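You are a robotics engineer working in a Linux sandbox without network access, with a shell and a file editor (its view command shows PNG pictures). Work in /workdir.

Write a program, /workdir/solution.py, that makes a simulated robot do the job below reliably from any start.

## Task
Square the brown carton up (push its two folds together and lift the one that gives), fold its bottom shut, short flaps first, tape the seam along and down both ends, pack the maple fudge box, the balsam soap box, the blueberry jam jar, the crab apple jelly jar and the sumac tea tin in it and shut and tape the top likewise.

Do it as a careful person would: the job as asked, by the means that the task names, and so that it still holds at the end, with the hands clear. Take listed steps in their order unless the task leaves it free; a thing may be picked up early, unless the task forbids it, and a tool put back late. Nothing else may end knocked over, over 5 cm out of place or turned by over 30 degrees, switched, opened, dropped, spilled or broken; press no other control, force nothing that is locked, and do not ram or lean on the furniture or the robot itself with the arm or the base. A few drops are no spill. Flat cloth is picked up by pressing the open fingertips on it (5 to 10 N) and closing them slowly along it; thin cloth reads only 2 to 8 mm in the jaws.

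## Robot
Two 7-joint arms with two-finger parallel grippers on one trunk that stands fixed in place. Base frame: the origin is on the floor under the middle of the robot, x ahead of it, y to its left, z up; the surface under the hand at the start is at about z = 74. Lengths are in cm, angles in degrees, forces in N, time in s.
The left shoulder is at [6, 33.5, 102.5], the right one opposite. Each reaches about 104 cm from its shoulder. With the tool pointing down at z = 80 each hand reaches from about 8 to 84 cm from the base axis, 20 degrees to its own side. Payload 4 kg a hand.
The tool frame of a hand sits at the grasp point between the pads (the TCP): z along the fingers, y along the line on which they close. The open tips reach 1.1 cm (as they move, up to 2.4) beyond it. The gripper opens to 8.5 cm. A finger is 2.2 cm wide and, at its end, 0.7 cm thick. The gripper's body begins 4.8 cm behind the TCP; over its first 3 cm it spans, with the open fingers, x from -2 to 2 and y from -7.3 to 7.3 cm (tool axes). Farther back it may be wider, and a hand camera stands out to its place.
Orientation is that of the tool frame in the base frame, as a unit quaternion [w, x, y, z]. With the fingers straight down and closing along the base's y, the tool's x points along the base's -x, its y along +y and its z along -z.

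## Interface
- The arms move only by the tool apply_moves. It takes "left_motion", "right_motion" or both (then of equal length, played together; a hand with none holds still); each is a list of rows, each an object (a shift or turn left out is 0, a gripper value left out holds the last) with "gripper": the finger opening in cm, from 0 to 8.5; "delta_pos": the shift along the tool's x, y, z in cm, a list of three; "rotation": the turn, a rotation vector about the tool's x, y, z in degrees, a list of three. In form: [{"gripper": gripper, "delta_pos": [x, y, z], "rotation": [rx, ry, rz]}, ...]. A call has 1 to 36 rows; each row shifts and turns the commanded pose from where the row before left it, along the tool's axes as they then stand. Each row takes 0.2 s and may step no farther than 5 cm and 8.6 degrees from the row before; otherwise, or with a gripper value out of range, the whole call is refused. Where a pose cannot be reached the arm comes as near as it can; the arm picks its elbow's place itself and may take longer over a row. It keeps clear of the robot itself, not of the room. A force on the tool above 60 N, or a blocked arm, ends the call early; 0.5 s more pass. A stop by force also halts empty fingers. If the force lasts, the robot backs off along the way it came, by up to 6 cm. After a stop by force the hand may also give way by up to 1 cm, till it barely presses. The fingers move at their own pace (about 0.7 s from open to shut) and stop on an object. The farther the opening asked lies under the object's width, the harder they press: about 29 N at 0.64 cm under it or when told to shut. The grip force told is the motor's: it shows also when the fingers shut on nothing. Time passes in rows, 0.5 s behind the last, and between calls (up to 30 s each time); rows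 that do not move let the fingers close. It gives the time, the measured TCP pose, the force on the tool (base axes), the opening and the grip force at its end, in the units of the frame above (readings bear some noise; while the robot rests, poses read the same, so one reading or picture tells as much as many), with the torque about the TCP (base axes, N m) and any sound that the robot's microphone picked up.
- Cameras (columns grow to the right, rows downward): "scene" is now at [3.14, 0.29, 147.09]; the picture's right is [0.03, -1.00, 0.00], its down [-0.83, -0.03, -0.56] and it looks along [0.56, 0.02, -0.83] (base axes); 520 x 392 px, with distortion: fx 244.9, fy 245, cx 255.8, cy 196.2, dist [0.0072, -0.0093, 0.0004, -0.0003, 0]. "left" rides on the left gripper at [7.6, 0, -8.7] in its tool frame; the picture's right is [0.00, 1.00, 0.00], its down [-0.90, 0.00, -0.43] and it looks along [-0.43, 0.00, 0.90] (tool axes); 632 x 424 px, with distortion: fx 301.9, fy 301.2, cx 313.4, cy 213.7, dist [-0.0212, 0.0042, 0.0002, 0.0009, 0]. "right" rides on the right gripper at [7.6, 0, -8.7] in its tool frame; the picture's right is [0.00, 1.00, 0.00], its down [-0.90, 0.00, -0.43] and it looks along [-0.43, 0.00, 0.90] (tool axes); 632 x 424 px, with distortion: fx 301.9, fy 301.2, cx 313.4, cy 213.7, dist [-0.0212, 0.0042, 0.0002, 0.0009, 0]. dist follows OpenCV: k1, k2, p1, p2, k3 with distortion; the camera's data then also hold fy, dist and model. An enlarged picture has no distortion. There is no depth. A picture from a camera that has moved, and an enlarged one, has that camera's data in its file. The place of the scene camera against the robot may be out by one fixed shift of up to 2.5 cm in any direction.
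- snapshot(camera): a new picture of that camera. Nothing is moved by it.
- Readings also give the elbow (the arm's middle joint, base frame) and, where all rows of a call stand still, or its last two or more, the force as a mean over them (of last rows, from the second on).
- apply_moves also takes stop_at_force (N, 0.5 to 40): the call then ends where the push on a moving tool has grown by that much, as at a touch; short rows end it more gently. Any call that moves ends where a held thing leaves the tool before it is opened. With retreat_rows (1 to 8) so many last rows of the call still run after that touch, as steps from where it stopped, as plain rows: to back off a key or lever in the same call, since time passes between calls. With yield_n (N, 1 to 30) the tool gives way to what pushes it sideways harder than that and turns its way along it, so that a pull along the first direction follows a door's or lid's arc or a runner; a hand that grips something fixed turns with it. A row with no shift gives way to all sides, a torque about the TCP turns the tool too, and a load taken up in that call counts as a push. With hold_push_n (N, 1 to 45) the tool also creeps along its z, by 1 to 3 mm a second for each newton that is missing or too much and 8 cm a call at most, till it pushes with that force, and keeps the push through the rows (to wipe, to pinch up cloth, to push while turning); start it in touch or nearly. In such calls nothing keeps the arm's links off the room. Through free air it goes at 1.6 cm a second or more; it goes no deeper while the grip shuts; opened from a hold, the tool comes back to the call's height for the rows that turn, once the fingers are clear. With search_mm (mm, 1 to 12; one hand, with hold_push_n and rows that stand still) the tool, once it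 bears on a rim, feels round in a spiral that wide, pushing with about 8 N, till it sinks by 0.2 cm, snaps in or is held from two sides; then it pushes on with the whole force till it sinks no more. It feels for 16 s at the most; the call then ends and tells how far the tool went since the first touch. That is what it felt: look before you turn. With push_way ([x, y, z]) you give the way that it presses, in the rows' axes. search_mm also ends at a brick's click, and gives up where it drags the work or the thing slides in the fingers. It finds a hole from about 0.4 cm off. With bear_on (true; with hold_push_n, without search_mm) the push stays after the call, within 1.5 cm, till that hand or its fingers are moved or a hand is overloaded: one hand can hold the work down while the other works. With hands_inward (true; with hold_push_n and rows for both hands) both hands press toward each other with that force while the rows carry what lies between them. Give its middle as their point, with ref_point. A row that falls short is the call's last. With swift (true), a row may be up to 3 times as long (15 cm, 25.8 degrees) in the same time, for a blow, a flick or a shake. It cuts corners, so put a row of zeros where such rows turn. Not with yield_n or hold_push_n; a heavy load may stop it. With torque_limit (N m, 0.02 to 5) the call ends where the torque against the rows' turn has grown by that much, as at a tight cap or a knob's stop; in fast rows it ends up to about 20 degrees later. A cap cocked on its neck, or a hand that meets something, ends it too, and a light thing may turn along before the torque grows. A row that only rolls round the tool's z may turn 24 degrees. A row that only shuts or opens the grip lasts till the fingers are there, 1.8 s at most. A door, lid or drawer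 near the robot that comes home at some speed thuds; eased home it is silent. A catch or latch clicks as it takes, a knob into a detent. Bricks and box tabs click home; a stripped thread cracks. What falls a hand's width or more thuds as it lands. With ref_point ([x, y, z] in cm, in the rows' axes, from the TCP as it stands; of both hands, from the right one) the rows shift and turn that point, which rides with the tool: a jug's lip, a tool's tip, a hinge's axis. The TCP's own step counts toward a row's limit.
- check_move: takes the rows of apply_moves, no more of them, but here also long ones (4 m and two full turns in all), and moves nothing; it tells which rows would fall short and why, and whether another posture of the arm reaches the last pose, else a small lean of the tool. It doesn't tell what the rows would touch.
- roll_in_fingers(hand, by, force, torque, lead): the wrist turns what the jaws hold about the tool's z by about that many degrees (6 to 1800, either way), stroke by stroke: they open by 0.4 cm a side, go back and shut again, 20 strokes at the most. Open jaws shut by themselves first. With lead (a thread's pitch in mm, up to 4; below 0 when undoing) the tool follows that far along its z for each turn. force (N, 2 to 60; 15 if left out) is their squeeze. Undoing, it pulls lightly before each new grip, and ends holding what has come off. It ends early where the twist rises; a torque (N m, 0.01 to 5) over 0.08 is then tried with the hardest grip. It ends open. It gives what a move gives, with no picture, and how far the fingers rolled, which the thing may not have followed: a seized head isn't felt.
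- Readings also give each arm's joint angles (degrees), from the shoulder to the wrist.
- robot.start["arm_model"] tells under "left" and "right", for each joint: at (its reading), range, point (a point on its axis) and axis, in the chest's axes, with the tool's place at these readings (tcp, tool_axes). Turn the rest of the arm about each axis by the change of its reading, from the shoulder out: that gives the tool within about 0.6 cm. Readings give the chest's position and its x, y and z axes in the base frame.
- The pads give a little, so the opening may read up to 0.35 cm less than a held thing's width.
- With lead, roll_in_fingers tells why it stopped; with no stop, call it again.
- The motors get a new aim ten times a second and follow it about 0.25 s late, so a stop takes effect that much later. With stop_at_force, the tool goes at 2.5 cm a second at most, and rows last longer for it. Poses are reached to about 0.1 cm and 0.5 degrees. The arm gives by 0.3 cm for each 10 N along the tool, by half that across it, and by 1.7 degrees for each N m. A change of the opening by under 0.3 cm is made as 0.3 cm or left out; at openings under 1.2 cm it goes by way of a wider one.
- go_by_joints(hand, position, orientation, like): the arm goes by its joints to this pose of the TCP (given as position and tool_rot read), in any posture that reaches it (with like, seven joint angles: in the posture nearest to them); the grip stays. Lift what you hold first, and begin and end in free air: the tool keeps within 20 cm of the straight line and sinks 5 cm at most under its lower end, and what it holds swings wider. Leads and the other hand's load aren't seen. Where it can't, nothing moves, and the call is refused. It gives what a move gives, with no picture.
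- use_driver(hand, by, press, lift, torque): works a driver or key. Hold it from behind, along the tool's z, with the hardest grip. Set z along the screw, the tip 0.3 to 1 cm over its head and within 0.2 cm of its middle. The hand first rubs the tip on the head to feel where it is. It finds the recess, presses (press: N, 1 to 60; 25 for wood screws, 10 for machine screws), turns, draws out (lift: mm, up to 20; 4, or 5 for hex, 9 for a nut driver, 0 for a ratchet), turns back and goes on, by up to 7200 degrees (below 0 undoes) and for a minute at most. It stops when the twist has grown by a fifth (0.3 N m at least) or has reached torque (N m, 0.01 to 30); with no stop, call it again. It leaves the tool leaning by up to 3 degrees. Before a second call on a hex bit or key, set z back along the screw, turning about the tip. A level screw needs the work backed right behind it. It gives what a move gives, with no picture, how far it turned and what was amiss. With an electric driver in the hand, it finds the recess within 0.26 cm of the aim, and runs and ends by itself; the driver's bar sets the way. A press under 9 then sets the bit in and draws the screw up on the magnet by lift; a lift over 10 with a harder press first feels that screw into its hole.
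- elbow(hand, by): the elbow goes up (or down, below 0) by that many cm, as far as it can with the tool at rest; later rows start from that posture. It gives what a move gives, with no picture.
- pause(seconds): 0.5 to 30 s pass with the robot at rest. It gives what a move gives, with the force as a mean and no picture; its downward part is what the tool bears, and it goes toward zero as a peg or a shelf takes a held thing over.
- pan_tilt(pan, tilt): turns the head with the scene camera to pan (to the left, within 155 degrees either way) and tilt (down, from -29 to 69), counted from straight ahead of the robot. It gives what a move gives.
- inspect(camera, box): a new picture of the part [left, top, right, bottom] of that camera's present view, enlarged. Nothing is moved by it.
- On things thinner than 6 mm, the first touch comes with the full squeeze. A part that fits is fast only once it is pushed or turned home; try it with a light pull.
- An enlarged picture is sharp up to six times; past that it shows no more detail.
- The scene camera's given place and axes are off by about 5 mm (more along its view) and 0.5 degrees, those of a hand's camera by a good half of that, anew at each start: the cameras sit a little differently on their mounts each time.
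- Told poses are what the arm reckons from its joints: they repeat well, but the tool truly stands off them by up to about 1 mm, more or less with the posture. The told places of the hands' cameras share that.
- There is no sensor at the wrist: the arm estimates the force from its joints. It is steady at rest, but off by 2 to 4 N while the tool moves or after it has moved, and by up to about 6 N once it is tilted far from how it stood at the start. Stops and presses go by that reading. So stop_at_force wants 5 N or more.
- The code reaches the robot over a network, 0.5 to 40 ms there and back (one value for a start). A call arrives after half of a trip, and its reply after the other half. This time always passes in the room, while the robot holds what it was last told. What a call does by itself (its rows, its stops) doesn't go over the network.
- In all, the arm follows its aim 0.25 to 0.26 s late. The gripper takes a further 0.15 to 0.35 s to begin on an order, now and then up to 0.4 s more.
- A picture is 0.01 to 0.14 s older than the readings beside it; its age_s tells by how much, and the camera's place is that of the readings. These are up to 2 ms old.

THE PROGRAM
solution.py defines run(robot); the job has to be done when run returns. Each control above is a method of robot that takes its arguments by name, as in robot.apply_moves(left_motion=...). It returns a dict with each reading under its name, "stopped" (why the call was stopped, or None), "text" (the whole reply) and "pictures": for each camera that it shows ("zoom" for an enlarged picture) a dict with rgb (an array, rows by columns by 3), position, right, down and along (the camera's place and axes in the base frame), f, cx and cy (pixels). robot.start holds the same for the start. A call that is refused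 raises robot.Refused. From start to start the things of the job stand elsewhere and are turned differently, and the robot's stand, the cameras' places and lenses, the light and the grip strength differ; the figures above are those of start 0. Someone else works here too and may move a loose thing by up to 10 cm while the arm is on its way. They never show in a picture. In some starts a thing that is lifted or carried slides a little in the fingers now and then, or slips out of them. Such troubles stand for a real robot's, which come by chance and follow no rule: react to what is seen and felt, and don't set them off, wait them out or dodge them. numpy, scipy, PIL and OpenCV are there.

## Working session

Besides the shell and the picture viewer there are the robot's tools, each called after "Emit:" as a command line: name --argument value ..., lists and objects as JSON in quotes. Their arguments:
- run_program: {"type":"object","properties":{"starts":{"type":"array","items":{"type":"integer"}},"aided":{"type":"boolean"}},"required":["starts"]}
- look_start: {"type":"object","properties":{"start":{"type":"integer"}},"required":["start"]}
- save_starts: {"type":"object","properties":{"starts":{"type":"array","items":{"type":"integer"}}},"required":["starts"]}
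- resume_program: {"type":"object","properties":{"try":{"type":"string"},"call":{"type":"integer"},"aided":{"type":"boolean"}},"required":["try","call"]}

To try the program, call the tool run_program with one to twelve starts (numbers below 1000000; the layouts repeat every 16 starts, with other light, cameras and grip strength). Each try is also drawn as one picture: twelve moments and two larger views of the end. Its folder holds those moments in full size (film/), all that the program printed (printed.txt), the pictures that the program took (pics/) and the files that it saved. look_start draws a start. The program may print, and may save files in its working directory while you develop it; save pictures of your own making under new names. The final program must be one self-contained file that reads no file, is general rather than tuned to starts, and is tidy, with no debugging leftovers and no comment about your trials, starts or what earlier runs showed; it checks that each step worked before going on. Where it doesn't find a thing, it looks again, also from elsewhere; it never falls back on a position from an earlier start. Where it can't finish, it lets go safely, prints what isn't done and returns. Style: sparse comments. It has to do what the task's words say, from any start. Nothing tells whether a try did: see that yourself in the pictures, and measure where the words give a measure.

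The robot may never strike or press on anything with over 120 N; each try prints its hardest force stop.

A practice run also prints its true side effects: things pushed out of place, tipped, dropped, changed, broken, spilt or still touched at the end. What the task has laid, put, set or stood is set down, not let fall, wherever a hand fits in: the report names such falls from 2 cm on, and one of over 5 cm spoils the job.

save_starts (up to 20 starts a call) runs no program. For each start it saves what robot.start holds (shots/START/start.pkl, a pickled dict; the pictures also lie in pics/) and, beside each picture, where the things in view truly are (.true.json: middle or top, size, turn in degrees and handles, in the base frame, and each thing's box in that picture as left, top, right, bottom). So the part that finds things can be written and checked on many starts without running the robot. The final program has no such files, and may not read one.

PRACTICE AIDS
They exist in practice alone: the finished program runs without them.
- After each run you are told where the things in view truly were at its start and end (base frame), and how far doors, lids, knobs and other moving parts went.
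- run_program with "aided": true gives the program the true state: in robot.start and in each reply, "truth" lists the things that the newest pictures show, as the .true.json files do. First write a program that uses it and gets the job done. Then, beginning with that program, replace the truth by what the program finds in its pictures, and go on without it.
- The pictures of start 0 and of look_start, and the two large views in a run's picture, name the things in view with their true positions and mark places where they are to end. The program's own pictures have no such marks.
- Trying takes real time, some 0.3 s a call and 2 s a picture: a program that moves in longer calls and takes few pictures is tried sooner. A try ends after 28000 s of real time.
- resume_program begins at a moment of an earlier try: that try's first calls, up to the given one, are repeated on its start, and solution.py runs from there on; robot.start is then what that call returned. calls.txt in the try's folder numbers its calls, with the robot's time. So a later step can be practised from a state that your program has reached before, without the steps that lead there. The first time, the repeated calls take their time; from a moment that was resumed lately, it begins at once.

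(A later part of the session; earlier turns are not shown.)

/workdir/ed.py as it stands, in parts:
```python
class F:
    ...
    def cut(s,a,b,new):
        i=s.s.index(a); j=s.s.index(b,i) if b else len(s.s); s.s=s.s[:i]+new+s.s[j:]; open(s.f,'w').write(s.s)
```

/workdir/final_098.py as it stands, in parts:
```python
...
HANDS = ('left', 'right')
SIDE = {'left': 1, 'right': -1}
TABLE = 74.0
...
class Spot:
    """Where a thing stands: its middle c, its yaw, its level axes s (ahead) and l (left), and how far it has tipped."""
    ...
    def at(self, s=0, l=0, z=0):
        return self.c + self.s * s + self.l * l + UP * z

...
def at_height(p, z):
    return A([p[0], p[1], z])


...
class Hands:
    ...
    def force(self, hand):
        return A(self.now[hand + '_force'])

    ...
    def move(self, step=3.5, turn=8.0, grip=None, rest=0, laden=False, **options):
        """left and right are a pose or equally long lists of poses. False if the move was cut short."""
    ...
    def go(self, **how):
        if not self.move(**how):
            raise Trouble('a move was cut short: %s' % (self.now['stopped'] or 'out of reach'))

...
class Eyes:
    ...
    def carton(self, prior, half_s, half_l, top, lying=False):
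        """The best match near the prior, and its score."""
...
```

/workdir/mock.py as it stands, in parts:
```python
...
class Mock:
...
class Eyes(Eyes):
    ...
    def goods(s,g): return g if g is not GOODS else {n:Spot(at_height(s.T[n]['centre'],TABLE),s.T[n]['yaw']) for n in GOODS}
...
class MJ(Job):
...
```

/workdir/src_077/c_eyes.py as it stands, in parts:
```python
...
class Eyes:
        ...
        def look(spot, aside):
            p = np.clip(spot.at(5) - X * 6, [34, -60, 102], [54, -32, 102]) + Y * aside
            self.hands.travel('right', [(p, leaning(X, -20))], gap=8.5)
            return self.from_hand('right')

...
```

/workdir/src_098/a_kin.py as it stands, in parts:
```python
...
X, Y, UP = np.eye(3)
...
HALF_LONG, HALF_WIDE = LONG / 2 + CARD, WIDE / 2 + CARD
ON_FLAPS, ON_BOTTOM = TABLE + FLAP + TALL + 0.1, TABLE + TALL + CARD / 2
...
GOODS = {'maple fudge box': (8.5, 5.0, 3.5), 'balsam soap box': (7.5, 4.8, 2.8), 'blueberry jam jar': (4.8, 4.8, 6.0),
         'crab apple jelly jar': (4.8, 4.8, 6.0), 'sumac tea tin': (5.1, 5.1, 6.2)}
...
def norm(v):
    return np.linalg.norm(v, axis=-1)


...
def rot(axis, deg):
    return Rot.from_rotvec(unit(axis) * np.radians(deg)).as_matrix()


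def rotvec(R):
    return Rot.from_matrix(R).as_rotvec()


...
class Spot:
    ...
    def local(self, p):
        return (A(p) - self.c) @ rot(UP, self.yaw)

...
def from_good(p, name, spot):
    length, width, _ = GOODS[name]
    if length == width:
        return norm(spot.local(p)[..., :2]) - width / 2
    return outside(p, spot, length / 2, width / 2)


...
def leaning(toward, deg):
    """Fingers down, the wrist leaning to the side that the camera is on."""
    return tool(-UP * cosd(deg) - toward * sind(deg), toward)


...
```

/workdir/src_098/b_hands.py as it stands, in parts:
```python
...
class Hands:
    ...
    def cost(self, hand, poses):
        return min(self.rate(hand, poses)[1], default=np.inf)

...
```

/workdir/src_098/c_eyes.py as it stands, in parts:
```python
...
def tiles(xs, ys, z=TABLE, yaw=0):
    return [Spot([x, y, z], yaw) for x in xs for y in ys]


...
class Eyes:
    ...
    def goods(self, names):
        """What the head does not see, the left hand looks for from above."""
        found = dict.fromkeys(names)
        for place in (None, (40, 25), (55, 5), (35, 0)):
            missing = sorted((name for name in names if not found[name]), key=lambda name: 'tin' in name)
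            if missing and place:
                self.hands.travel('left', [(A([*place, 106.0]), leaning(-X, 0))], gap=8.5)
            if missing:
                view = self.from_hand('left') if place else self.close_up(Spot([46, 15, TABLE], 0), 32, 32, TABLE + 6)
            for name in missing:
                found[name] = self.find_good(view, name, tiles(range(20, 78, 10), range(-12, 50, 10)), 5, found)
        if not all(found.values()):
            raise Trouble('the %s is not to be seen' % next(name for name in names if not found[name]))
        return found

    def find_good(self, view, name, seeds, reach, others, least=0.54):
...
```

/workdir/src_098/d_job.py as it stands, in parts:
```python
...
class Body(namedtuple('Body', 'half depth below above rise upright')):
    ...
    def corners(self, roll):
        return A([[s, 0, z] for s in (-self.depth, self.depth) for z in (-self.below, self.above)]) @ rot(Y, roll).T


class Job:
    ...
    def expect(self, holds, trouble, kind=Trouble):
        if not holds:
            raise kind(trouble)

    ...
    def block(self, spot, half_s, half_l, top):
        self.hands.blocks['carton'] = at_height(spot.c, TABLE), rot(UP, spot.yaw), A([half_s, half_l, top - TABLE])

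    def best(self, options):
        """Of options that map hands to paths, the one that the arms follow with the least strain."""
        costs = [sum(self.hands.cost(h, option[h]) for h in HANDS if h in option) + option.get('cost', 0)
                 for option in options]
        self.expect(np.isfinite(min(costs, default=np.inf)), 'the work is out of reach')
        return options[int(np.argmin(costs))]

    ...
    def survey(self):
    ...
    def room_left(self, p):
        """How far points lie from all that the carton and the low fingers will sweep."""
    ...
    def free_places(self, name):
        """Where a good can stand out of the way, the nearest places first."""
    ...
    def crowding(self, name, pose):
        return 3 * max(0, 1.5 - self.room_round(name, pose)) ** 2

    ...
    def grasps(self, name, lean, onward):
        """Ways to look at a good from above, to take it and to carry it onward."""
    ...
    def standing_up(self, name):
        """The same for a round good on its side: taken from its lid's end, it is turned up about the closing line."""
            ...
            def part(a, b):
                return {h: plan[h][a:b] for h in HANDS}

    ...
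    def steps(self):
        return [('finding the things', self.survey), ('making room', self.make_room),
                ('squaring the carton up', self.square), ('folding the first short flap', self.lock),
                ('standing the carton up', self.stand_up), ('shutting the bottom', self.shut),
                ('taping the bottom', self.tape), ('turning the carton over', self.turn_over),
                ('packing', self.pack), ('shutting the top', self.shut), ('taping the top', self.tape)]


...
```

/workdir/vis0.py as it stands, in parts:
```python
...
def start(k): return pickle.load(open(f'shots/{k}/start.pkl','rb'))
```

View /workdir/runs/098_start201/film.png

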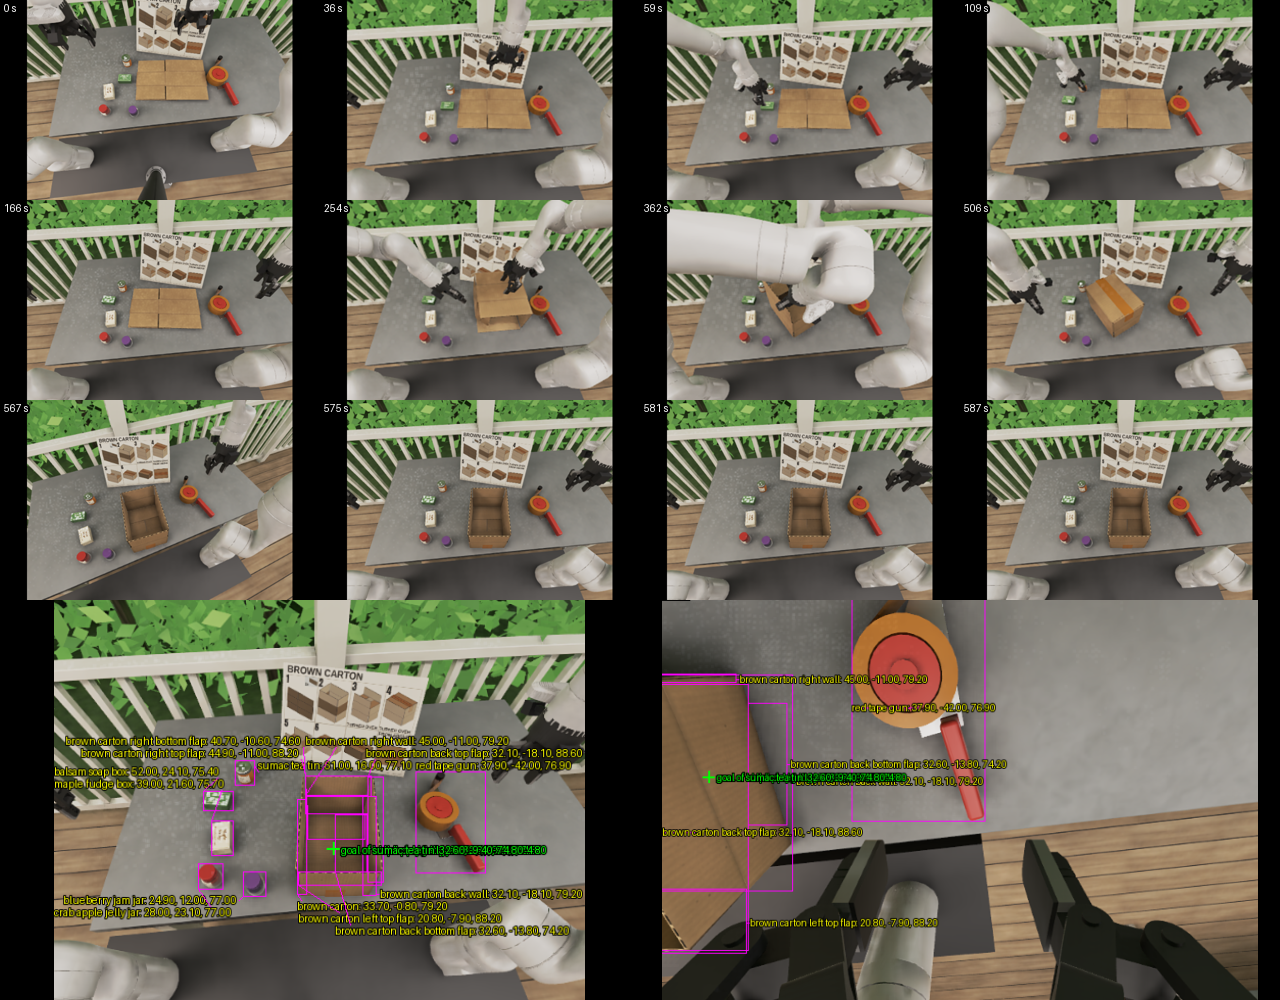

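View /workdir/runs/098_start149/film.png

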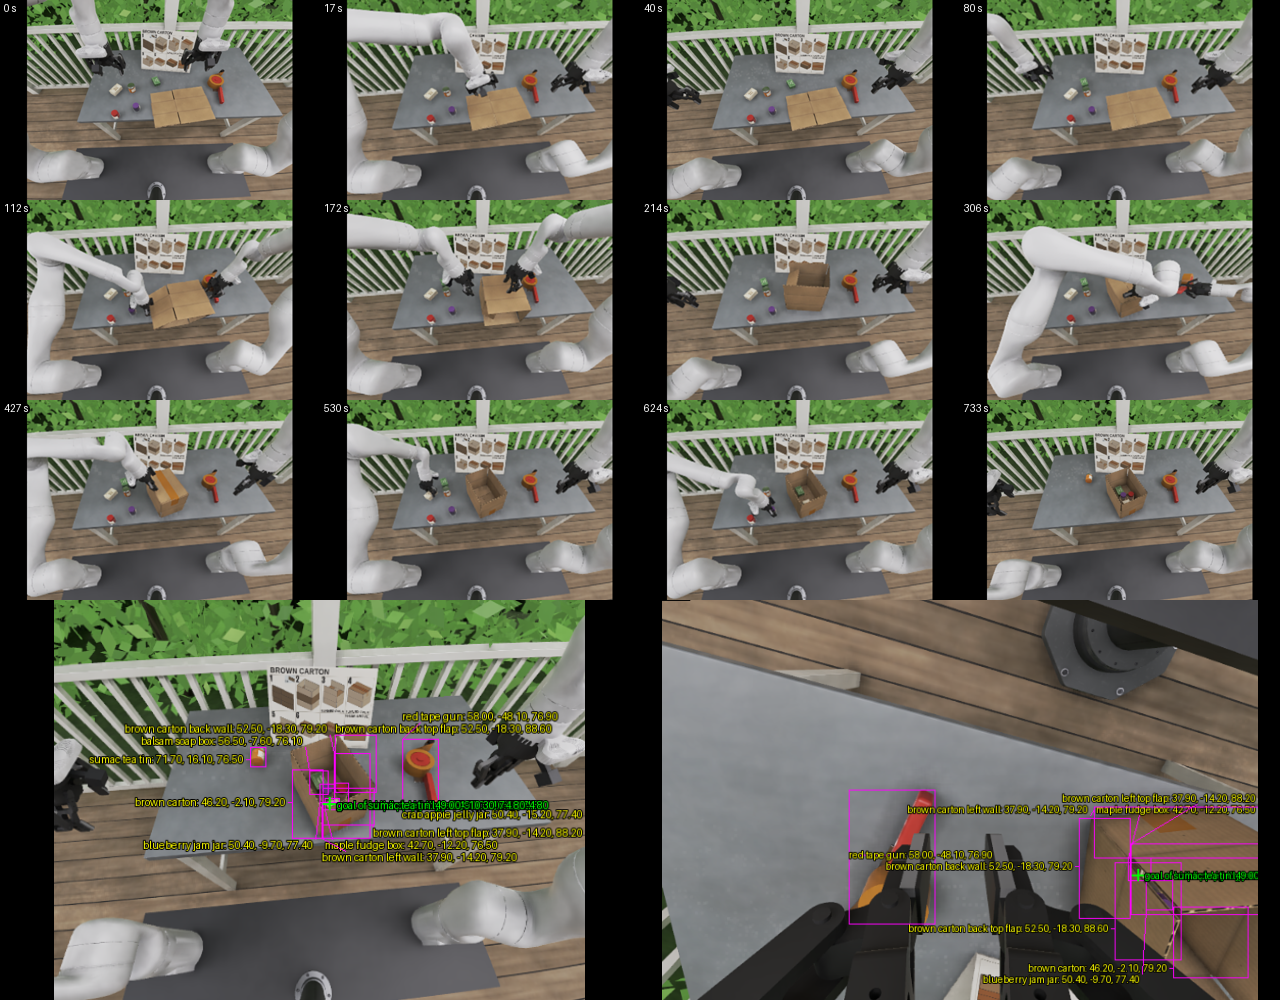

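```bash
cd /workdir && sed -n 330,423p src/c_eyes.py; tail -22 runs/098_start149/calls.txt | tr '\n' ';'; echo; ls runs/098_start149/pics | grep png | tail -8 | tr '\n' ' '; echo; sed -n 218,262p runs/098_start201/calls.txt | tr '\n' ';'; echo; ls runs/098_start201/pics | grep png | tail -70 | tr '\n' ' '; cat crop.py | head -30
```

```text
    def good(self, name, goods):
        prior = goods[name]
        seeds = [Spot(prior.at(s, l), prior.yaw) for s in (-8, 0, 8) for l in (-8, 0, 8)]
        found = self.find_good(self.from_hand('left'), name, seeds, 4, goods, 0.47)
        period = 360 if prior.tipped or found and found.tipped else 180
        return found and Spot(found.c, prior.yaw + wrap(found.yaw - prior.yaw, period), found.tipped)

    def in_carton(self, name, box, others):
        def allowed(p):
            gaps = [from_good(p, other, spot) - 1.5 for other, spot in others.items()]
            return np.min(gaps + [-1.5 - outside(p, box, LONG / 2, WIDE / 2)], axis=0) > 0

        seeds = [Spot(at_height(box.at(s, l), TABLE + 0.5), box.yaw) for s in (-7, 0, 7) for l in (-3.5, 3.5)]
        view = self.from_hand('left')
        return self.sure(fit([view], good_shape(name, True), seeds, 3.5, 90 * ('box' in name), allowed))

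    def flat(self, prior):
        views = [self.from_hand(hand) for hand in HANDS]
        return self.sure(fit(views, FLAT_SHAPE, [prior], 3, 5), 0.6)

    def gun_from_above(self):
        return self.sure(fit([self.wide(), self.from_hand('right')], GUN_SHAPE, GUN_PLACES, 5, 180), 0.6)

    def over_gun(self, p, aside):
        """The right hand's view of a place, aslant where that is far off."""
        above = np.clip(p - X * 6, [34, -60, 102], [54, np.interp(p[0], [45, 60], [-34, -29]), 102]) + Y * aside
        self.hands.travel('right', [(above, leaning(X, np.interp(p[0], [60, 75], [-20, -38])))], gap=8.5)
        return self.from_hand('right')

    def gun_as_it_lies(self, prior):
        """A gun that was let go may lie anywhere and any way up, so the right hand looks at it from two sides."""
        def at_rest(views, handle):
            seeds = handle, Spot(handle.c, handle.yaw + 180)
            fits = {tipped: fit(views, shape, seeds, 4, 10) for tipped, shape in GUN_RESTS.items()}
            tipped, (spot, score) = max(fits.items(), key=lambda item: item[1][1])
            return Spot(spot.c, spot.yaw, tipped), score

        for place in [prior] + tiles((62, 35), (-29, -60)):
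            view = self.over_gun(place.at(5), 0)
            handle = self.sure(fit([view], ('red', [GUN_HANDLE], []), GUN_PLACES, 5, 90), 0.27)
            if handle:
                spot, _ = at_rest([view], handle)
                spot = self.sure(at_rest([self.over_gun(spot.at(5), aside) for aside in (-8, 8)], spot), 0.7)
                if spot:
                    return spot
        return None

    def propped_handle(self):
        """The handle of a gun that leans on something: the bar in space that is red in several views."""
        def red(p):
            return sum(view.shows(pixels) * (view.sample(view.tints['red'], pixels) - 0.3)
                       for view in views for pixels in [view.project(p)])

        views = [self.over_gun(A([x, -32, 0]), aside) for x in (42, 58, 74) for aside in (-12, 8)]
        room = np.mgrid[15:88, -85:10, 1:30].reshape(3, 73, -1).T + UP * TABLE
        middles, bars = room[red(room) > 1], [(None, 0)]
        bar = np.linspace(GUN_HANDLE * [0.1, 0.5, 0.5], GUN_HANDLE * [0.9, 0.5, 0.5], 4).reshape(-1, 3)
        for pitch in range(0, 81, 10) if len(middles) else ():
            for yaw in range(0, 360, 10):
                score = red(middles[:, None] + bar @ (rot(UP, yaw) @ rot(Y, pitch)).T).mean(axis=1)
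                bars.append((Spot(middles[score.argmax()], yaw, pitch), score.max()))
        return self.sure(max(bars, key=lambda found: found[1]), 0.8)

    def gun(self, prior):
        return self.sure(fit([self.from_hand('right')], GUN_SHAPE, [prior], 4, 12), 0.55)

    def carton(self, prior, half_s, half_l, top, lying=False):
        """The best match near the prior, and its score."""
        shapes = [carton_shape(half_s, half_l, TABLE - prior.c[2], top - prior.c[2], shear, lying)
                  for shear in range(-6, 7, 2)]
        spot, _ = fit([self.close_up(prior, half_s + 13, half_l + 13, top)], shapes[3], [prior], 12, 35)
        view = self.close_up(spot, half_s + 4, half_l + 4, top)
        spot, score = max((fit([view], shape, [spot], 1.5, 3, depth=1.5) for shape in shapes), key=lambda f: f[1])
        ray = spot.c - view.position
        return Spot(spot.c + ray * (prior.c[2] - spot.c[2]) / ray[2], spot.yaw), score

    def taped(self, box):
        """The head sees the seam and the near wall, the right hand the far wall."""
        def shows(view, line):
            tones = view.sample(view.tone, view.project(A([line + box.l * l for l in (-4.2, -1, 1, 4.2)])))
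            steps = np.diff(tones, axis=0)[::2]
            return np.mean(norm(steps - 0.8 * steps.mean(axis=-1, keepdims=True)).min(axis=0) > 0.1) > 0.8

        far, near = (A([box.at(end * HALF_LONG, 0, -down) for down in np.linspace(1, 4.5, 12)]) for end in (1, -1))
        seam = A([box.at(s, 0, CARD / 2) for s in range(-11, 12)])
        peek = box.at(HALF_LONG + 3, 0, 3.5), leaning(box.s, 0)
        view = self.close_up(box, HALF_LONG + 2, HALF_WIDE + 2, box.c[2])
        self.hands.travel('right', [shifted(peek, UP * 5), peek], gap=8.5)
        self.hands.go(right=peek)
        whole = shows(self.from_hand('right'), far) and shows(view, seam) and shows(view, near)
        self.hands.back_off('right')
        return whole

313 692.6 s apply_moves;314 693.8 s apply_moves;315 693.8 s snapshot;316 698.0 s apply_moves;317 698.0 s inspect;318 698.2 s inspect;319 703.9 s go_by_joints;320 707.8 s go_by_joints;321 711.2 s go_by_joints;322 714.6 s go_by_joints;323 714.6 s snapshot;324 715.9 s apply_moves;325 719.6 s apply_moves;326 721.3 s apply_moves;327 723.0 s apply_moves;328 726.6 s apply_moves;329 727.9 s apply_moves;330 727.9 s snapshot;331 731.1 s apply_moves;332 731.2 s inspect;333 732.7 s inspect;334 732.9 s inspect;
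360_left.png 363_zoom.png 364_zoom.png 369_left.png 376_left.png 378_zoom.png 379_zoom.png 380_zoom.png 
218 468.1 s apply_moves;219 469.5 s apply_moves;220 471.8 s go_by_joints;221 474.1 s go_by_joints;222 474.1 s snapshot;223 477.0 s apply_moves;224 477.0 s snapshot;225 478.5 s apply_moves;226 478.5 s snapshot;227 479.4 s inspect;228 481.9 s go_by_joints;229 484.2 s go_by_joints;230 486.7 s go_by_joints;231 489.0 s go_by_joints;232 489.9 s apply_moves;233 489.9 s snapshot;234 491.3 s apply_moves;235 495.3 s apply_moves;236 496.2 s apply_moves;237 497.7 s apply_moves;238 498.8 s apply_moves;239 506.1 s go_by_joints;240 513.4 s go_by_joints;241 513.5 s inspect;242 513.6 s inspect;243 516.5 s apply_moves;244 519.4 s go_by_joints;245 523.3 s go_by_joints;246 525.4 s apply_moves;247 528.8 s go_by_joints;248 531.7 s go_by_joints;249 536.3 s apply_moves;250 536.3 s inspect;251 536.5 s inspect;252 538.9 s apply_moves;253 547.6 s apply_moves;254 550.4 s apply_moves;255 551.9 s apply_moves;256 552.9 s apply_moves;257 555.0 s apply_moves;258 557.1 s apply_moves;259 559.9 s apply_moves;260 562.9 s apply_moves;261 562.9 s inspect;262 563.1 s inspect;
092_scene.png 093_zoom.png 102_scene.png 103_zoom.png 109_left.png 110_right.png 114_scene.png 115_zoom.png 140_zoom.png 141_zoom.png 150_zoom.png 151_zoom.png 161_zoom.png 162_zoom.png 170_zoom.png 171_zoom.png 199_right.png 203_right.png 206_right.png 208_right.png 221_right.png 228_right.png 235_right.png 250_right.png 252_right.png 261_right.png 263_right.png 265_right.png 266_zoom.png 272_right.png 281_zoom.png 282_zoom.png 291_zoom.png 292_zoom.png 302_zoom.png 303_zoom.png 306_scene.png 307_zoom.png 308_zoom.png 310_scene.png 311_zoom.png 312_zoom.png 314_scene.png 315_zoom.png 316_zoom.png 318_scene.png 319_zoom.png 320_zoom.png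 322_scene.png 323_zoom.png 324_zoom.png 326_scene.png 327_zoom.png 328_zoom.png 330_scene.png 331_zoom.png 332_zoom.png 334_scene.png 335_zoom.png 336_zoom.png 338_scene.png 339_zoom.png 340_zoom.png 342_scene.png 343_zoom.png 344_zoom.png 346_scene.png 347_zoom.png 348_zoom.png 350_scene.png import sys,glob
from PIL import Image, ImageDraw
# crop.py run pattern cols scale [l t r b]
run,pat,cols,scale=sys.argv[1],sys.argv[2],int(sys.argv[3]),float(sys.argv[4])
box=list(map(int,sys.argv[5:9])) if len(sys.argv)>8 else None
run=sorted(glob.glob('runs/*'))[-1] if run=='last' else sorted(glob.glob(f'runs/{run}*'))[-1]
sl=slice(None)
if '@' in pat:
    pat,s=pat.split('@'); sl=slice(*[int(x) if x else None for x in s.split(':')])
fs=[f for f in sorted(glob.glob(f'{run}/{pat}')) if '/000_' not in f][sl]
ims=[]
for f in fs:
    im=Image.open(f).convert('RGB')
    if box: im=im.crop(box)
    im=im.resize((int(im.width*scale),int(im.height*scale)),Image.LANCZOS)
    ImageDraw.Draw(im).text((3,3),f.split('/')[-1],fill=(255,255,0)); ims.append(im)
w=max(i.width for i in ims);h=max(i.height for i in ims)
M=Image.new('RGB',(w*min(cols,len(ims)),h*((len(ims)+cols-1)//cols)))
for k,i in enumerate(ims): M.paste(i,((k%cols)*w,(k//cols)*h))
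M.save('v/m.png'); print(run,len(ims),M.size)
```

```bash
cd /workdir && python3 crop.py 098_start149 'pics/*.png@-5:' 3 0.6
```

```text
runs/098_start149 5 (1137, 508)
```

View /workdir/v/m.png

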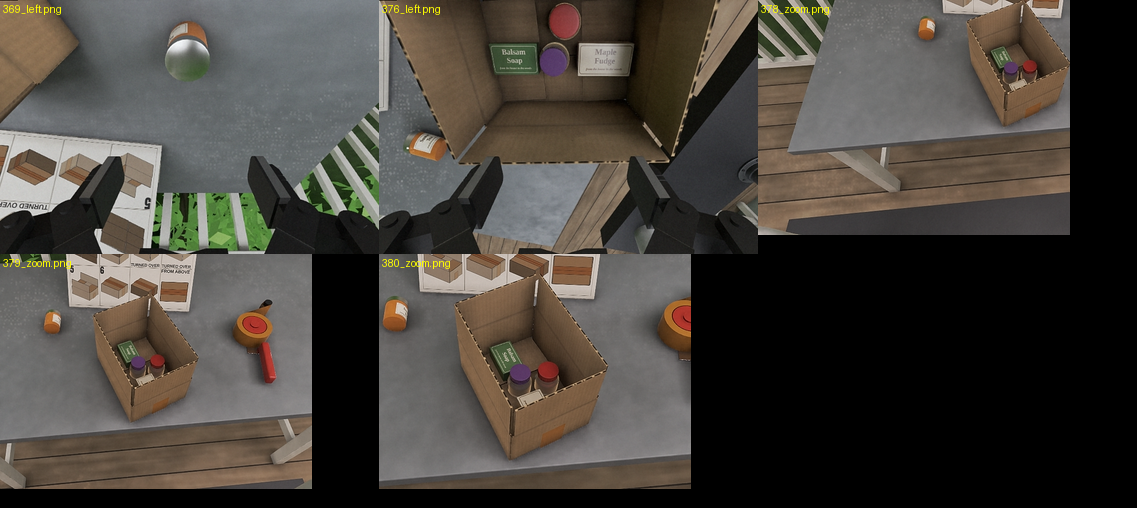

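```bash
cd /workdir && cat > solution.py <<'E'
def run(robot):
    print('\n'.join(l for l in robot.start['text'].split('\n') if not any(k in l for k in ('joint', 'chest', 'elbow', 'head', 'truth')))[:900])
    robot.inspect(camera='scene', box=[130, 70, 390, 290])
    robot.pause(seconds=1.5)
    robot.inspect(camera='scene', box=[130, 70, 390, 290])
E
cat src/dev_run.py | cut -c1-170
```

```text
import base64, json, pickle, sys, time, traceback
LOG = open('log.txt', 'w')
TT = {}
CALLS = [0]


def log(*a):
    print(*a, file=LOG, flush=True)


def keep(kind, r, T=None):
    for cam, pic in r['pictures'].items():
        pic = dict(pic)
        pic['png'] = cv2.imencode('.png', pic.pop('rgb')[..., ::-1])[1].tobytes()
        with open('data.pkl', 'ab') as f:
            pickle.dump({'kind': kind, 'cam': cam, 'call': CALLS[0], 'pic': pic, 'truth': r.get('truth'),
                         'now': {k: v for k, v in r.items() if k not in ('pictures', 'truth', 'text')}}, f)


def brief(truth):
    T = {t['name'].replace('brown carton ', ''): t for t in truth or []}
    c = T.get('brown carton')
    ab = lambda n: ''.join(w[0] for w in n.split())
    return (('%s %s/%s ' % (c['centre'], round(c['yaw']), c['tilt']) if c else '') +
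            ' '.join('%s=%.0f' % (ab(n), t['now']) for n, t in sorted(T.items()) if 'now' in t and ('lap' in n or n == 'left wall')))


class Counted:
    def __init__(self, robot):
        self._r, self.start, self.Refused, self.step = robot, robot.start, robot.Refused, -1

    def __getattr__(self, name):
        f = getattr(self._r, name)

        def call(**kw):
            CALLS[0] += 1
            where = [fr for fr in traceback.extract_stack()[:-1] if fr.name not in ('move', 'go', 'swing', 'grip', 'bear', 'lift_off', 'roll', 'travel', 'see', 'park', 'c
            try:
                r = f(**kw)
            except self.Refused as e:
                log(CALLS[0], name, 'REFUSED', str(e)[:150])
                raise
            if name == 'check_move':
                log(CALLS[0], 'check', r['text'][:120])
                return r
            if r.get('truth'):
                TT.update({t['name']: dict(t, call=CALLS[0]) for t in r['truth']})
            if name in ('snapshot', 'inspect'):
                keep([fr.name for fr in traceback.extract_stack()[:-1] if fr.name not in ('wide', 'close_up', 'from_hand', '<listcomp>')][-1], r)
                return r
            hs = [h for h in HANDS if h + '_motion' in kw or kw.get('hand') == h]
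            text = ' '.join('%s%s F%s g%.1f/%.0f' % (h[0], np.round(r[h + '_position'], 1).tolist(), np.round(r[h + '_force']).astype(int).tolist(), r[h + '_finger_gap'],
            log(CALLS[0], 't%.0f' % r.get('time_s', 0), '%s:%d' % (where.name, where.lineno), name[:4], text, r.get('stopped') or '', r.get('heard') or '',
                *[k for k in r if 'reach' in k or 'leant' in k], *(['q%s' % np.round(r[h + '_joint angles']).astype(int).tolist() for h in hs] if name != 'apply_moves' or
            if name == 'apply_moves' and self.step in SNAP:
                CALLS[0] += 1
                s = self._r.inspect(camera='scene', box=BOX) if BOX else self._r.snapshot(camera='scene')
                log('   ', CALLS[0], brief(s.get('truth')))
            return r
        return call


def run(robot):
    robot = Counted(robot)
    job = Job(robot)
    if STATE:
        st = pickle.loads(base64.b64decode(STATE))
        CALLS[0] = st['calls']
        fix = lambda v: Spot(*v[1:]) if isinstance(v, tuple) and len(v) and isinstance(v[0], str) and v[0] == 'Spot' else {k: fix(x) for k, x in v.items()} if isinstance(
        job.__dict__.update(fix(st['job'])); job.eyes.__dict__.update(fix(st['eyes']))
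        job.eyes.picture['rgb'] = np.zeros((392, 520, 3), np.uint8)
        job.hands.blocks, job.hands.aim = st['blocks'], st['aim']
    for i, (name, step) in enumerate(job.steps()):
        if not FIRST <= i <= LAST:
            continue
        robot.step = i
        flat = lambda v: ('Spot', v.c, v.yaw) if isinstance(v, Spot) else {k: flat(x) for k, x in v.items()} if isinstance(v, dict) else tuple(map(flat, v)) if isinstance
        part = lambda o: flat({k: v for k, v in o.__dict__.items() if k not in ('hands', 'eyes', 'robot', 'picture')} | ({'picture': dict(o.picture, rgb=None)} if hasattr
        pickle.dump({'calls': CALLS[0], 'job': part(job), 'eyes': part(job.eyes), 'blocks': job.hands.blocks, 'aim': job.hands.aim}, open('state%d.pkl' % i, 'wb'))
        log('=== step', i, name, 'after call', CALLS[0])
        try:
            job.do(step) if hasattr(job, 'do') else step()
        except (Trouble, robot.Refused) as trouble:
            print('Stopped in step', i, name, ':', trouble, 'line', traceback.extract_tb(sys.exc_info()[2])[-2].lineno, 'call', CALLS[0])
            log('STOP', trouble)
            robot.snapshot(camera='scene')
            job.let_go()
            break
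        except Exception:
            log(traceback.format_exc())
            print('CRASH in step', i, traceback.format_exc()[-300:])
            break
    else:
        i += 1
        pickle.dump({'calls': CALLS[0], 'job': part(job), 'eyes': part(job.eyes), 'blocks': job.hands.blocks, 'aim': job.hands.aim}, open('state%d.pkl' % (LAST + 1), 'wb'
        print('done; calls', CALLS[0], 'cpu %.0f' % time.process_time())
    robot.snapshot(camera='scene')


def peek(job, hand='right'):
    hands, box = job.hands, job.box
    for end in (1, -1):
        pose = box.at(end * (HALF_LONG + 3), 0, 3.5), leaning(end * box.s, 0)
        try:
            hands.travel(hand, [shifted(pose, UP * 5), pose], gap=8.5)
            hands.go(**{hand: pose})
            r = hands.robot.snapshot(camera=hand)
            cv2.imwrite('peek%d_%d.png' % (CALLS[0], end), r['pictures'][hand]['rgb'][..., ::-1])
            hands.go(**{hand: shifted(pose, UP * 5)})
        except Trouble as t:
            log('PEEK', t)
    hands.park(hand)
    v = job.eyes.close_up(box, HALF_LONG + 3, HALF_WIDE + 3, box.c[2])
```

Emit:
resume_program --try "098_start201" --call 254

```text
start 201: the program ran to its end; ended at 552 s after 3 calls; force stops 0; side effects: gift carton is still touched; gift carton back is still touched; gift carton does not stay where it was left; picture: runs/099_start201/film.png
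truly, at the start (base frame, cm): brown carton middle [45.2, -6.0, 74.2], turned -97.0 degrees; maple fudge box middle [39.0, 21.6, 75.7], turned -175.0 degrees; brown carton inside top [40.7, -5.4, 82.8], turned -97.0 degrees; balsam soap box middle [46.8, 12.6, 75.4], turned -97.0 degrees; blueberry jam jar middle [25.6, 8.4, 77.0], turned 78.0 degrees; crab apple jelly jar middle [28.0, 23.1, 77.0], turned -141.0 degrees; sumac tea tin middle [58.6, 10.9, 77.1], turned -121.0 degrees; brown carton back top flap middle [52.5, -23.9, 75.2], turned to 0.0 degrees (shut 90.0, open 0.0); brown carton back wall middle [43.2, -22.8, 75.2], turned to 178.0 degrees (shut 90.0, open 0.0); carton leaflet middle [71.6, -18.0, 87.3], turned -106.0 degrees; brown carton back bottom flap middle [33.9, -21.7, 75.2], turned to 0.0 degrees (shut 90.0, open 0.0); brown carton front top flap middle [54.5, -7.1, 74.2], turned to 0.0 degrees (shut 90.0, open 0.0); brown carton left top flap middle [54.5, -3.5, 74.9], turned to 0.0 degrees (shut 90.0, open 0.0); brown carton left wall middle [45.6, -2.5, 74.9], turned to 2.0 degrees (shut 90.0, open 0.0); red tape gun middle [38.1, -42.1, 76.9], turned 8.0 degrees; brown carton front bottom flap middle [35.8, -4.9, 74.2], turned to 0.0 degrees (shut 90.0, open 0.0)
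truly, at the end (base frame, cm): brown carton middle [45.0, -2.5, 89.2], turned -2.0 degrees; maple fudge box middle [39.0, 21.6, 75.7], turned -175.0 degrees; brown carton inside top [40.3, -10.7, 87.2], turned -2.0 degrees; balsam soap box middle [52.0, 24.1, 75.4], turned -101.0 degrees; blueberry jam jar middle [24.9, 12.0, 77.0], turned 79.0 degrees; crab apple jelly jar middle [28.0, 23.1, 77.0], turned -141.0 degrees; sumac tea tin middle [61.0, 16.0, 77.1], turned -120.0 degrees; brown carton back wall middle [43.9, -19.8, 88.3], turned to 92.3 degrees (shut 90.0, open 0.0); brown carton front top flap middle [53.5, -3.2, 93.1], turned to 0.2 degrees (shut 90.0, open 0.0); brown carton back top flap middle [52.4, -20.4, 92.1], turned to 1.0 degrees (shut 90.0, open 0.0); brown carton back bottom flap middle [39.6, -15.0, 86.3], turned to 90.1 degrees (shut 90.0, open 0.0); brown carton front bottom flap middle [40.1, -6.3, 87.0], turned to 90.2 degrees (shut 90.0, open 0.0); brown carton left bottom flap middle [37.0, -10.5, 94.0], turned to 89.9 degrees (shut 90.0, open 0.0); brown carton left wall middle [39.4, -10.9, 99.8], turned to 87.7 degrees (shut 90.0, open 0.0); brown carton left top flap middle [47.6, -11.7, 103.5], turned to 0.0 degrees (shut 90.0, open 0.0); red tape gun middle [37.9, -42.0, 76.9], turned 8.0 degrees
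truly, parts that move: brown carton back top flap turns from 90 (shut) to 0 (open) degrees: 0 at the start, -0.3 to 1.5 on the way, 1 at the end; brown carton back wall turns from 90 (shut) to 0 (open) degrees: 178 at the start, 90.5 to 178 on the way, 92.3 at the end; brown carton back bottom flap turns from 90 (shut) to 0 (open) degrees: 0 at the start, -0.1 to 90.3 on the way, 90.1 at the end; brown carton front top flap turns from 90 (shut) to 0 (open) degrees: 0 at the start, -0.4 to 1.4 on the way, 0.2 at the end; brown carton left top flap turns from 90 (shut) to 0 (open) degrees: 0 at the start, 0 to 0 on the way, 0 at the end; brown carton left wall turns from 90 (shut) to 0 (open) degrees: 2 at the start, 2 to 89.6 on the way, 87.7 at the end; brown carton front bottom flap turns from 90 (shut) to 0 (open) degrees: 0 at the start, -3.4 to 90.3 on the way, 90.2 at the end; brown carton left bottom flap turns from 90 (shut) to 0 (open) degrees: 0 at the start, 0 to 135.5 on the way, 89.9 at the end
time_s: 550.4
left_position: [47.43, -0.64, 89.53]
left_tool_rot: [0.696, 0.687, -0.173, 0.117]
left_force: [1.3, 1.3, 1.8]
left_torque: [0.08, 0.21, -0.26]
left_finger_gap: 6.09
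left_grip_force: 2.2
right_position: [45.44, -21.87, 89.46]
right_tool_rot: [-0.683, 0.7, 0.112, 0.176]
right_force: [1.7, -3.0, -1.7]
right_torque: [0.54, 0.16, 0.03]
right_finger_gap: 5.3
right_grip_force: 1.5
stopped in row 9 (right hand): the held thing left the tool; the commanded pose is now the measured one
```

```bash
cd /workdir && cp final_098.py solution.py && python3 - <<'E'
from ed import F
f=F('d_job.py')
f('''            def part(a, b):
                return {h: plan[h][a:b] for h in HANDS}

''','''            def part(a, b):
                return {h: plan[h][a:b] for h in HANDS}

            def reached():
                return np.argmin([steps(hands.aim['left'], pose, 0.5, 2) for pose in plan['left'][:-2]])

            def squeeze(i):
                free = {h: hands.force(h) for h in HANDS}
                hands.go(**part(i, i + 1), step=0.6, rest=1)
                return min(SIDE[h] * (hands.force(h) - free[h]) @ plan['stages'][i][0].l for h in HANDS) > 4

''')
f('''            free = {h: hands.force(h) for h in HANDS}
            hands.go(**part(2, 3), step=0.6, rest=1)
            pressing = min(SIDE[h] * (hands.force(h) - free[h]) @ spot.l for h in HANDS)
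            self.expect(pressing > 4, 'the hands missed the carton', Miss)
''','''            self.expect(squeeze(2), 'the hands missed the carton', Miss)
''')
f('''            reached = -1 if whole else np.argmin([steps(hands.aim['left'], pose, 0.5, 2) for pose in plan['left']])
            spot, roll = plan['stages'][reached][:2]
''','''            # Slid down onto its edge, it would topple if let go, so it is rolled on with care.
            if not whole and plan['stages'][reached()][1] != done and squeeze(reached()):
                hands.move(**part(reached(), -2), step=2, turn=5, laden=True, stop_at_force=20)
            spot, roll = plan['stages'][reached()][:2]
''')
f('''        found = []
        for roll in rolls:
            s, _, z = body.corners(roll).T
            outline = np.ptp(s) / 2, body.half, TABLE + np.ptp(z)
            prior = Spot(at_height(spot.at(s.mean()), TABLE - z.min()), spot.yaw)
            hull, score = self.eyes.carton(prior, *outline, lying=(roll - body.upright) % 180 != 0)
            found.append((score, roll, hull, Spot(hull.at(-s.mean()), hull.yaw), outline))
        score, roll, hull, spot, outline = max(found, key=lambda f: f[0])
        if score < 0.38:
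            return None
        self.block(hull, *outline)
        return spot, roll
''','''        def look(roll, ahead):
            s, _, z = body.corners(roll).T
            outline = np.ptp(s) / 2, body.half, TABLE + np.ptp(z)
            prior = Spot(at_height(spot.at(s.mean() + ahead), TABLE - z.min()), spot.yaw)
            hull, score = self.eyes.carton(prior, *outline, lying=(roll - body.upright) % 180 != 0)
            return score, hull, outline, (Spot(hull.at(-s.mean()), hull.yaw), roll)

        for ahead in (0, -12, 12):
            score, hull, outline, found = max((look(roll, ahead) for roll in rolls), key=lambda f: f[0])
            if score > 0.38:
                self.block(hull, *outline)
                return found
        return None
''')
f("if abs(rest - roll) < 62]","if abs(rest - roll) < 82]")
E
cat t_home.py | cut -c1-200; cat data.py | head -40 | cut -c1-200; cat runs/098_start201/pics/307_zoom.json | cut -c1-500
```

```text
import mock,sys
from mock import *
r=Mock(int(sys.argv[1])); j=r.job=MJ(r); j.moved=[]; H=j.hands; j.survey()
j.box=Spot(at_height(j.work.c,ON_FLAPS),j.work.yaw); j.block(j.box,HALF_LONG,HALF_WIDE,ON_FLAPS+.3)
j.gun_home=j.gun
class Done(Exception): pass
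def sg(options,gap,**k):
    o=Job.best(j,options); raise Done(('ok' if gap>7 else 'handle')+' %.1f'%H.cost('right',o['right']))
def dr(*a): raise Done('drag %.1f'%H.cost('right',[shifted(a[1],UP*12),a[1],shifted(a[1],a[3])]))
H.drag=dr
if len(sys.argv)<2:
    j.gun=Spot([75,-25.1,GUN_LEVEL],181,-90)
    try: j.bring_gun_home()
    except Trouble as t: print(t)
else:
    j.shift_gun=sg; rnd=np.random.default_rng(int(sys.argv[1])); n=0; res={}
    while n<45:
        yaw=rnd.uniform(-180,180); hub=at_height(j.box.at(rnd.uniform(-12,16),rnd.uniform(-24,-11)),GUN_LEVEL); t=int(rnd.choice([0,180,90,-90]))
        g=Spot(hub-12*frame(yaw)[0],yaw,t)
        if H.from_blocks(A([g.at(s) for s in (-6,0,6,18,23)])).min()<1.5 or H.from_blocks(hub)<3: continue
        n+=1; j.gun=g
        try: j.bring_gun_home()
        except (Done,Trouble) as d:
            k=str(d).split()[0]; res[k]=res.get(k,0)+1
            if 'reach' in str(d) or 'drag' in str(d): print(j.box.local(g.c)[:2].round(),round(wrap(yaw-j.box.yaw)),t,d)
    print(res)
import pickle,glob,cv2,numpy as np
def load(run):
    out=[]
    with open(sorted(glob.glob(f'runs/{run}/data.pkl'))[-1],'rb') as f:
        while True:
            try: d=pickle.load(f)
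            except EOFError: break
            d['pic']['rgb']=cv2.imdecode(np.frombuffer(d['pic'].pop('png'),np.uint8),1)[...,::-1].copy()
            d['T']={t['name']:t for t in d['truth'] or []}
            out.append(d)
    return out
def sheet(ims,cols,scale=1,out='v/m.png'):
    ims=[cv2.resize(i,None,fx=scale,fy=scale,interpolation=cv2.INTER_AREA) for i in ims]
    h=max(i.shape[0] for i in ims);w=max(i.shape[1] for i in ims)
    M=np.zeros((h*((len(ims)+cols-1)//cols),w*cols,3),np.uint8)
    for k,i in enumerate(ims):
        if i.ndim==2: i=np.repeat((np.clip(i,0,1)*255).astype(np.uint8)[...,None],3,2)
        M[k//cols*h:k//cols*h+i.shape[0],k%cols*w:k%cols*w+i.shape[1]]=i
    cv2.imwrite(out,M[...,::-1])
{"position": [2.76, 1.79, 146.9], "right": [0.2091, -0.9779, 0.0], "down": [-0.82, -0.1754, -0.5448], "along": [0.5327, 0.1139, -0.8386], "f": 482.8, "cx": 106.2, "cy": 199.8, "age_s": 0.11}
```

```bash
cd /workdir && python3 - <<'E'
from ed import F
f=F('d_job.py')
f('''    def down_to(self, pose):
''','''    def fetching(self, name):
        """Where it cannot be stood up from where it lies, it is first laid down with its lid toward the arm."""
        spot, level = self.goods[name], UP * (GOODS[name][1] / 2 + 0.4)
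        shoulder = self.hands.arm['left'].point[1]
        place = min(self.free_places(name), key=lambda p: abs(norm(p - shoulder) - 58) - self.room_left(p) / 4)
        lid = np.degrees(np.arctan2(*(shoulder - place)[1::-1]))
        for side, lean, askew in itertools.product((1, -1), (-25, 0, 25), (-45, 45)):
            p, R = spot.c + level, leaning(side * spot.s, lean)
            end = place + level, rot(UP, lid + askew - spot.yaw) @ R
            yield {'left': [(p - R[:, 2] * 14, R), (p, R), (p + UP * 9, R)] + self.down_to(end),
                   'cost': 20 + self.crowding(name, (p, R)) + self.crowding(name, end)}

    def down_to(self, pose):
''')
f('''            path = self.best(list(self.standing_up(name) if spot.tipped else self.grasps(name, lean, onward)))['left']
''','''            ways = [*self.standing_up(name), *self.fetching(name)] if spot.tipped else self.grasps(name, lean, onward)
            path = self.best(list(ways))['left']
''')
E
cat > t_lie.py <<'E'
import mock,sys,time
from mock import *
r=Mock(int(sys.argv[1])); j=r.job=MJ(r); j.moved=[]; H=j.hands; j.survey()
j.box=Spot(at_height(j.work.c,ON_BOTTOM),j.work.yaw); j.block(j.box,HALF_LONG,HALF_WIDE,ON_FLAPS)
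name='sumac tea tin'
def c(opts):
    opts=list(opts); k=[H.cost('left',o['left'])+o['cost'] for o in opts]; i=int(np.argmin(k)); return k[i],opts[i]
for x,y in eval(sys.argv[2]):
    out=[]
    for yaw in range(0,360,45):
        j.goods={name:Spot([x,y,TABLE],yaw,90)}
        a,_=c(j.standing_up(name)); b,o=c(j.fetching(name)); d=np.nan
        if b<a:
            P=o['left']; turn=np.degrees(rotvec(P[-1][1]@P[1][1].T))[2]
            j.goods={name:Spot(at_height(P[-1][0],TABLE),yaw+turn,90)}; d=c(j.standing_up(name))[0]; pl=P[-1][0]
        out.append('%d:%.0f/%.0f'%(yaw,a,b-20)+('' if np.isnan(d) else '>%.0f'%d))
    print((x,y),' '.join(out),o['left'][-1][0].round(),flush=True)
E
(timeout 500 python3 t_lie.py 5 '[(72,16),(78,18),(82,25)]' > /tmp/a.txt 2>&1 & timeout 500 python3 t_lie.py 9 '[(66,25),(50,22),(27,22)]' > /tmp/b.txt 2>&1; wait; cat /tmp/a.txt /tmp/b.txt)
```

```text
(72, 16) 0:inf/0>-1 45:13/1 90:-1/0 135:-0/0 180:-1/0 225:-1/1 270:1/0 315:inf/0>-1 [55. 47. 77.]
(78, 18) 0:inf/0>-1 45:inf/1>-1 90:inf/11>-1 135:10/0 180:-0/0 225:inf/1>-1 270:inf/11>-1 315:inf/0>-1 [55. 47. 77.]
(82, 25) 0:inf/0>-1 45:inf/1>-1 90:inf/inf 135:inf/0>-1 180:inf/0>-1 225:inf/1>-1 270:inf/inf 315:inf/0>-1 [55. 47. 77.]
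(66, 25) 0:1/0 45:-0/0 90:-1/0 135:-1/0 180:-1/0 225:-1/0 270:-1/0 315:0/0 [54. 47. 77.]
(50, 22) 0:-1/0 45:-1/0 90:0/0 135:-1/0 180:-0/0 225:3/0 270:7/0 315:-1/0 [54. 47. 77.]
(27, 22) 0:-1/0 45:0/0 90:inf/1>-1 135:inf/0>-1 180:inf/0>-1 225:7/0 270:-0/1 315:-1/0 [54. 47. 77.]
```

```bash
cd /workdir && python3 - <<'E'
from ed import F
f=F('d_job.py')
f.cut("    def fetching(self, name):","    def down_to(self, pose):",'''    def fetching(self, name):
        """Where it cannot be stood up from where it lies, it is first laid in the open, its lid toward the arm."""
        spot, level = self.goods[name], UP * (GOODS[name][1] / 2 + 0.4)
        places, shoulder = self.free_places(name), self.hands.arm['left'].point[1]
        gaps = [self.room_left(places)] + [side.local(places)[:, 0] for side in self.borders]
        gaps += [from_good(places, other, there) for other, there in self.goods.items() if other != name]
        place = places[np.argmax(np.min(gaps, axis=0) - np.abs(norm(places - shoulder) - 58) / 2)]
        if norm(place - spot.c) < 6:
            return
        x, y, _ = shoulder - place
        for side, lean, askew in itertools.product((1, -1), (-25, 0, 25), (-45, 45)):
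            p, R = spot.c + level, leaning(side * spot.s, lean)
            end = place + level, rot(UP, np.degrees(np.arctan2(y, x)) + askew - spot.yaw) @ R
            yield {'left': [(p - R[:, 2] * 14, R), (p, R), (p + UP * 9, R)] + self.down_to(end),
                   'cost': 8 + self.crowding(name, (p, R)) + self.crowding(name, end)}

''')
f=F('c_eyes.py')
f('''            for name in missing:
                found[name] = self.find_good(view, name, tiles(range(20, 78, 10), range(-12, 50, 10)), 5, found)
''','''            seeds = tiles(range(20, 81 if place else 71, 10), range(-12, 50, 10))
            for name in missing:
                found[name] = self.find_good(view, name, seeds, 5, found)
''')
E
(timeout 500 python3 t_lie.py 5 '[(72,16)]' > /tmp/a.txt 2>&1 & timeout 500 python3 t_lie.py 9 '[(27,22)]' > /tmp/b.txt 2>&1; wait; cat /tmp/a.txt /tmp/b.txt); (python3 mock.py 5 | head -1 & python3 mock.py 9 | head -1; wait) 2>&1 | cut -c1-150; ./b.py final; awk 'length>120' solution.py; python3 unused.py
```

```text
(72, 16) 0:inf/-12>-1 45:13/-11>-1 90:-1/-12 135:-0/-12 180:-1/-12 225:-1/-11 270:1/-12 315:inf/-12>-1 [56. 32. 77.]
(27, 22) 0:-1/-12 45:0/-12 90:inf/-11>-1 135:inf/-12>-0 180:inf/-12>-1 225:7/-12 270:-0/-11 315:-1/-12 [57. 34. 77.]
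5 ok work [48.5 -9.5] 20 cant [(0, 5.8), (0, 1.9)] calls 269 rows 1924 swings 41 T~706 cpu 27 r8.2 bals[65, -1]>[69, 20] r3.3 r1.7
9 ok work [41.  -2.4] 32 cant [(6, 2.5), (16, 2.1)] calls 308 rows 1960 swings 64 T~826 cpu 28 r3.0 bals[47, 13]>[53, 24] suma[59, 11]>[61, 15] blue[2
unused def run
```

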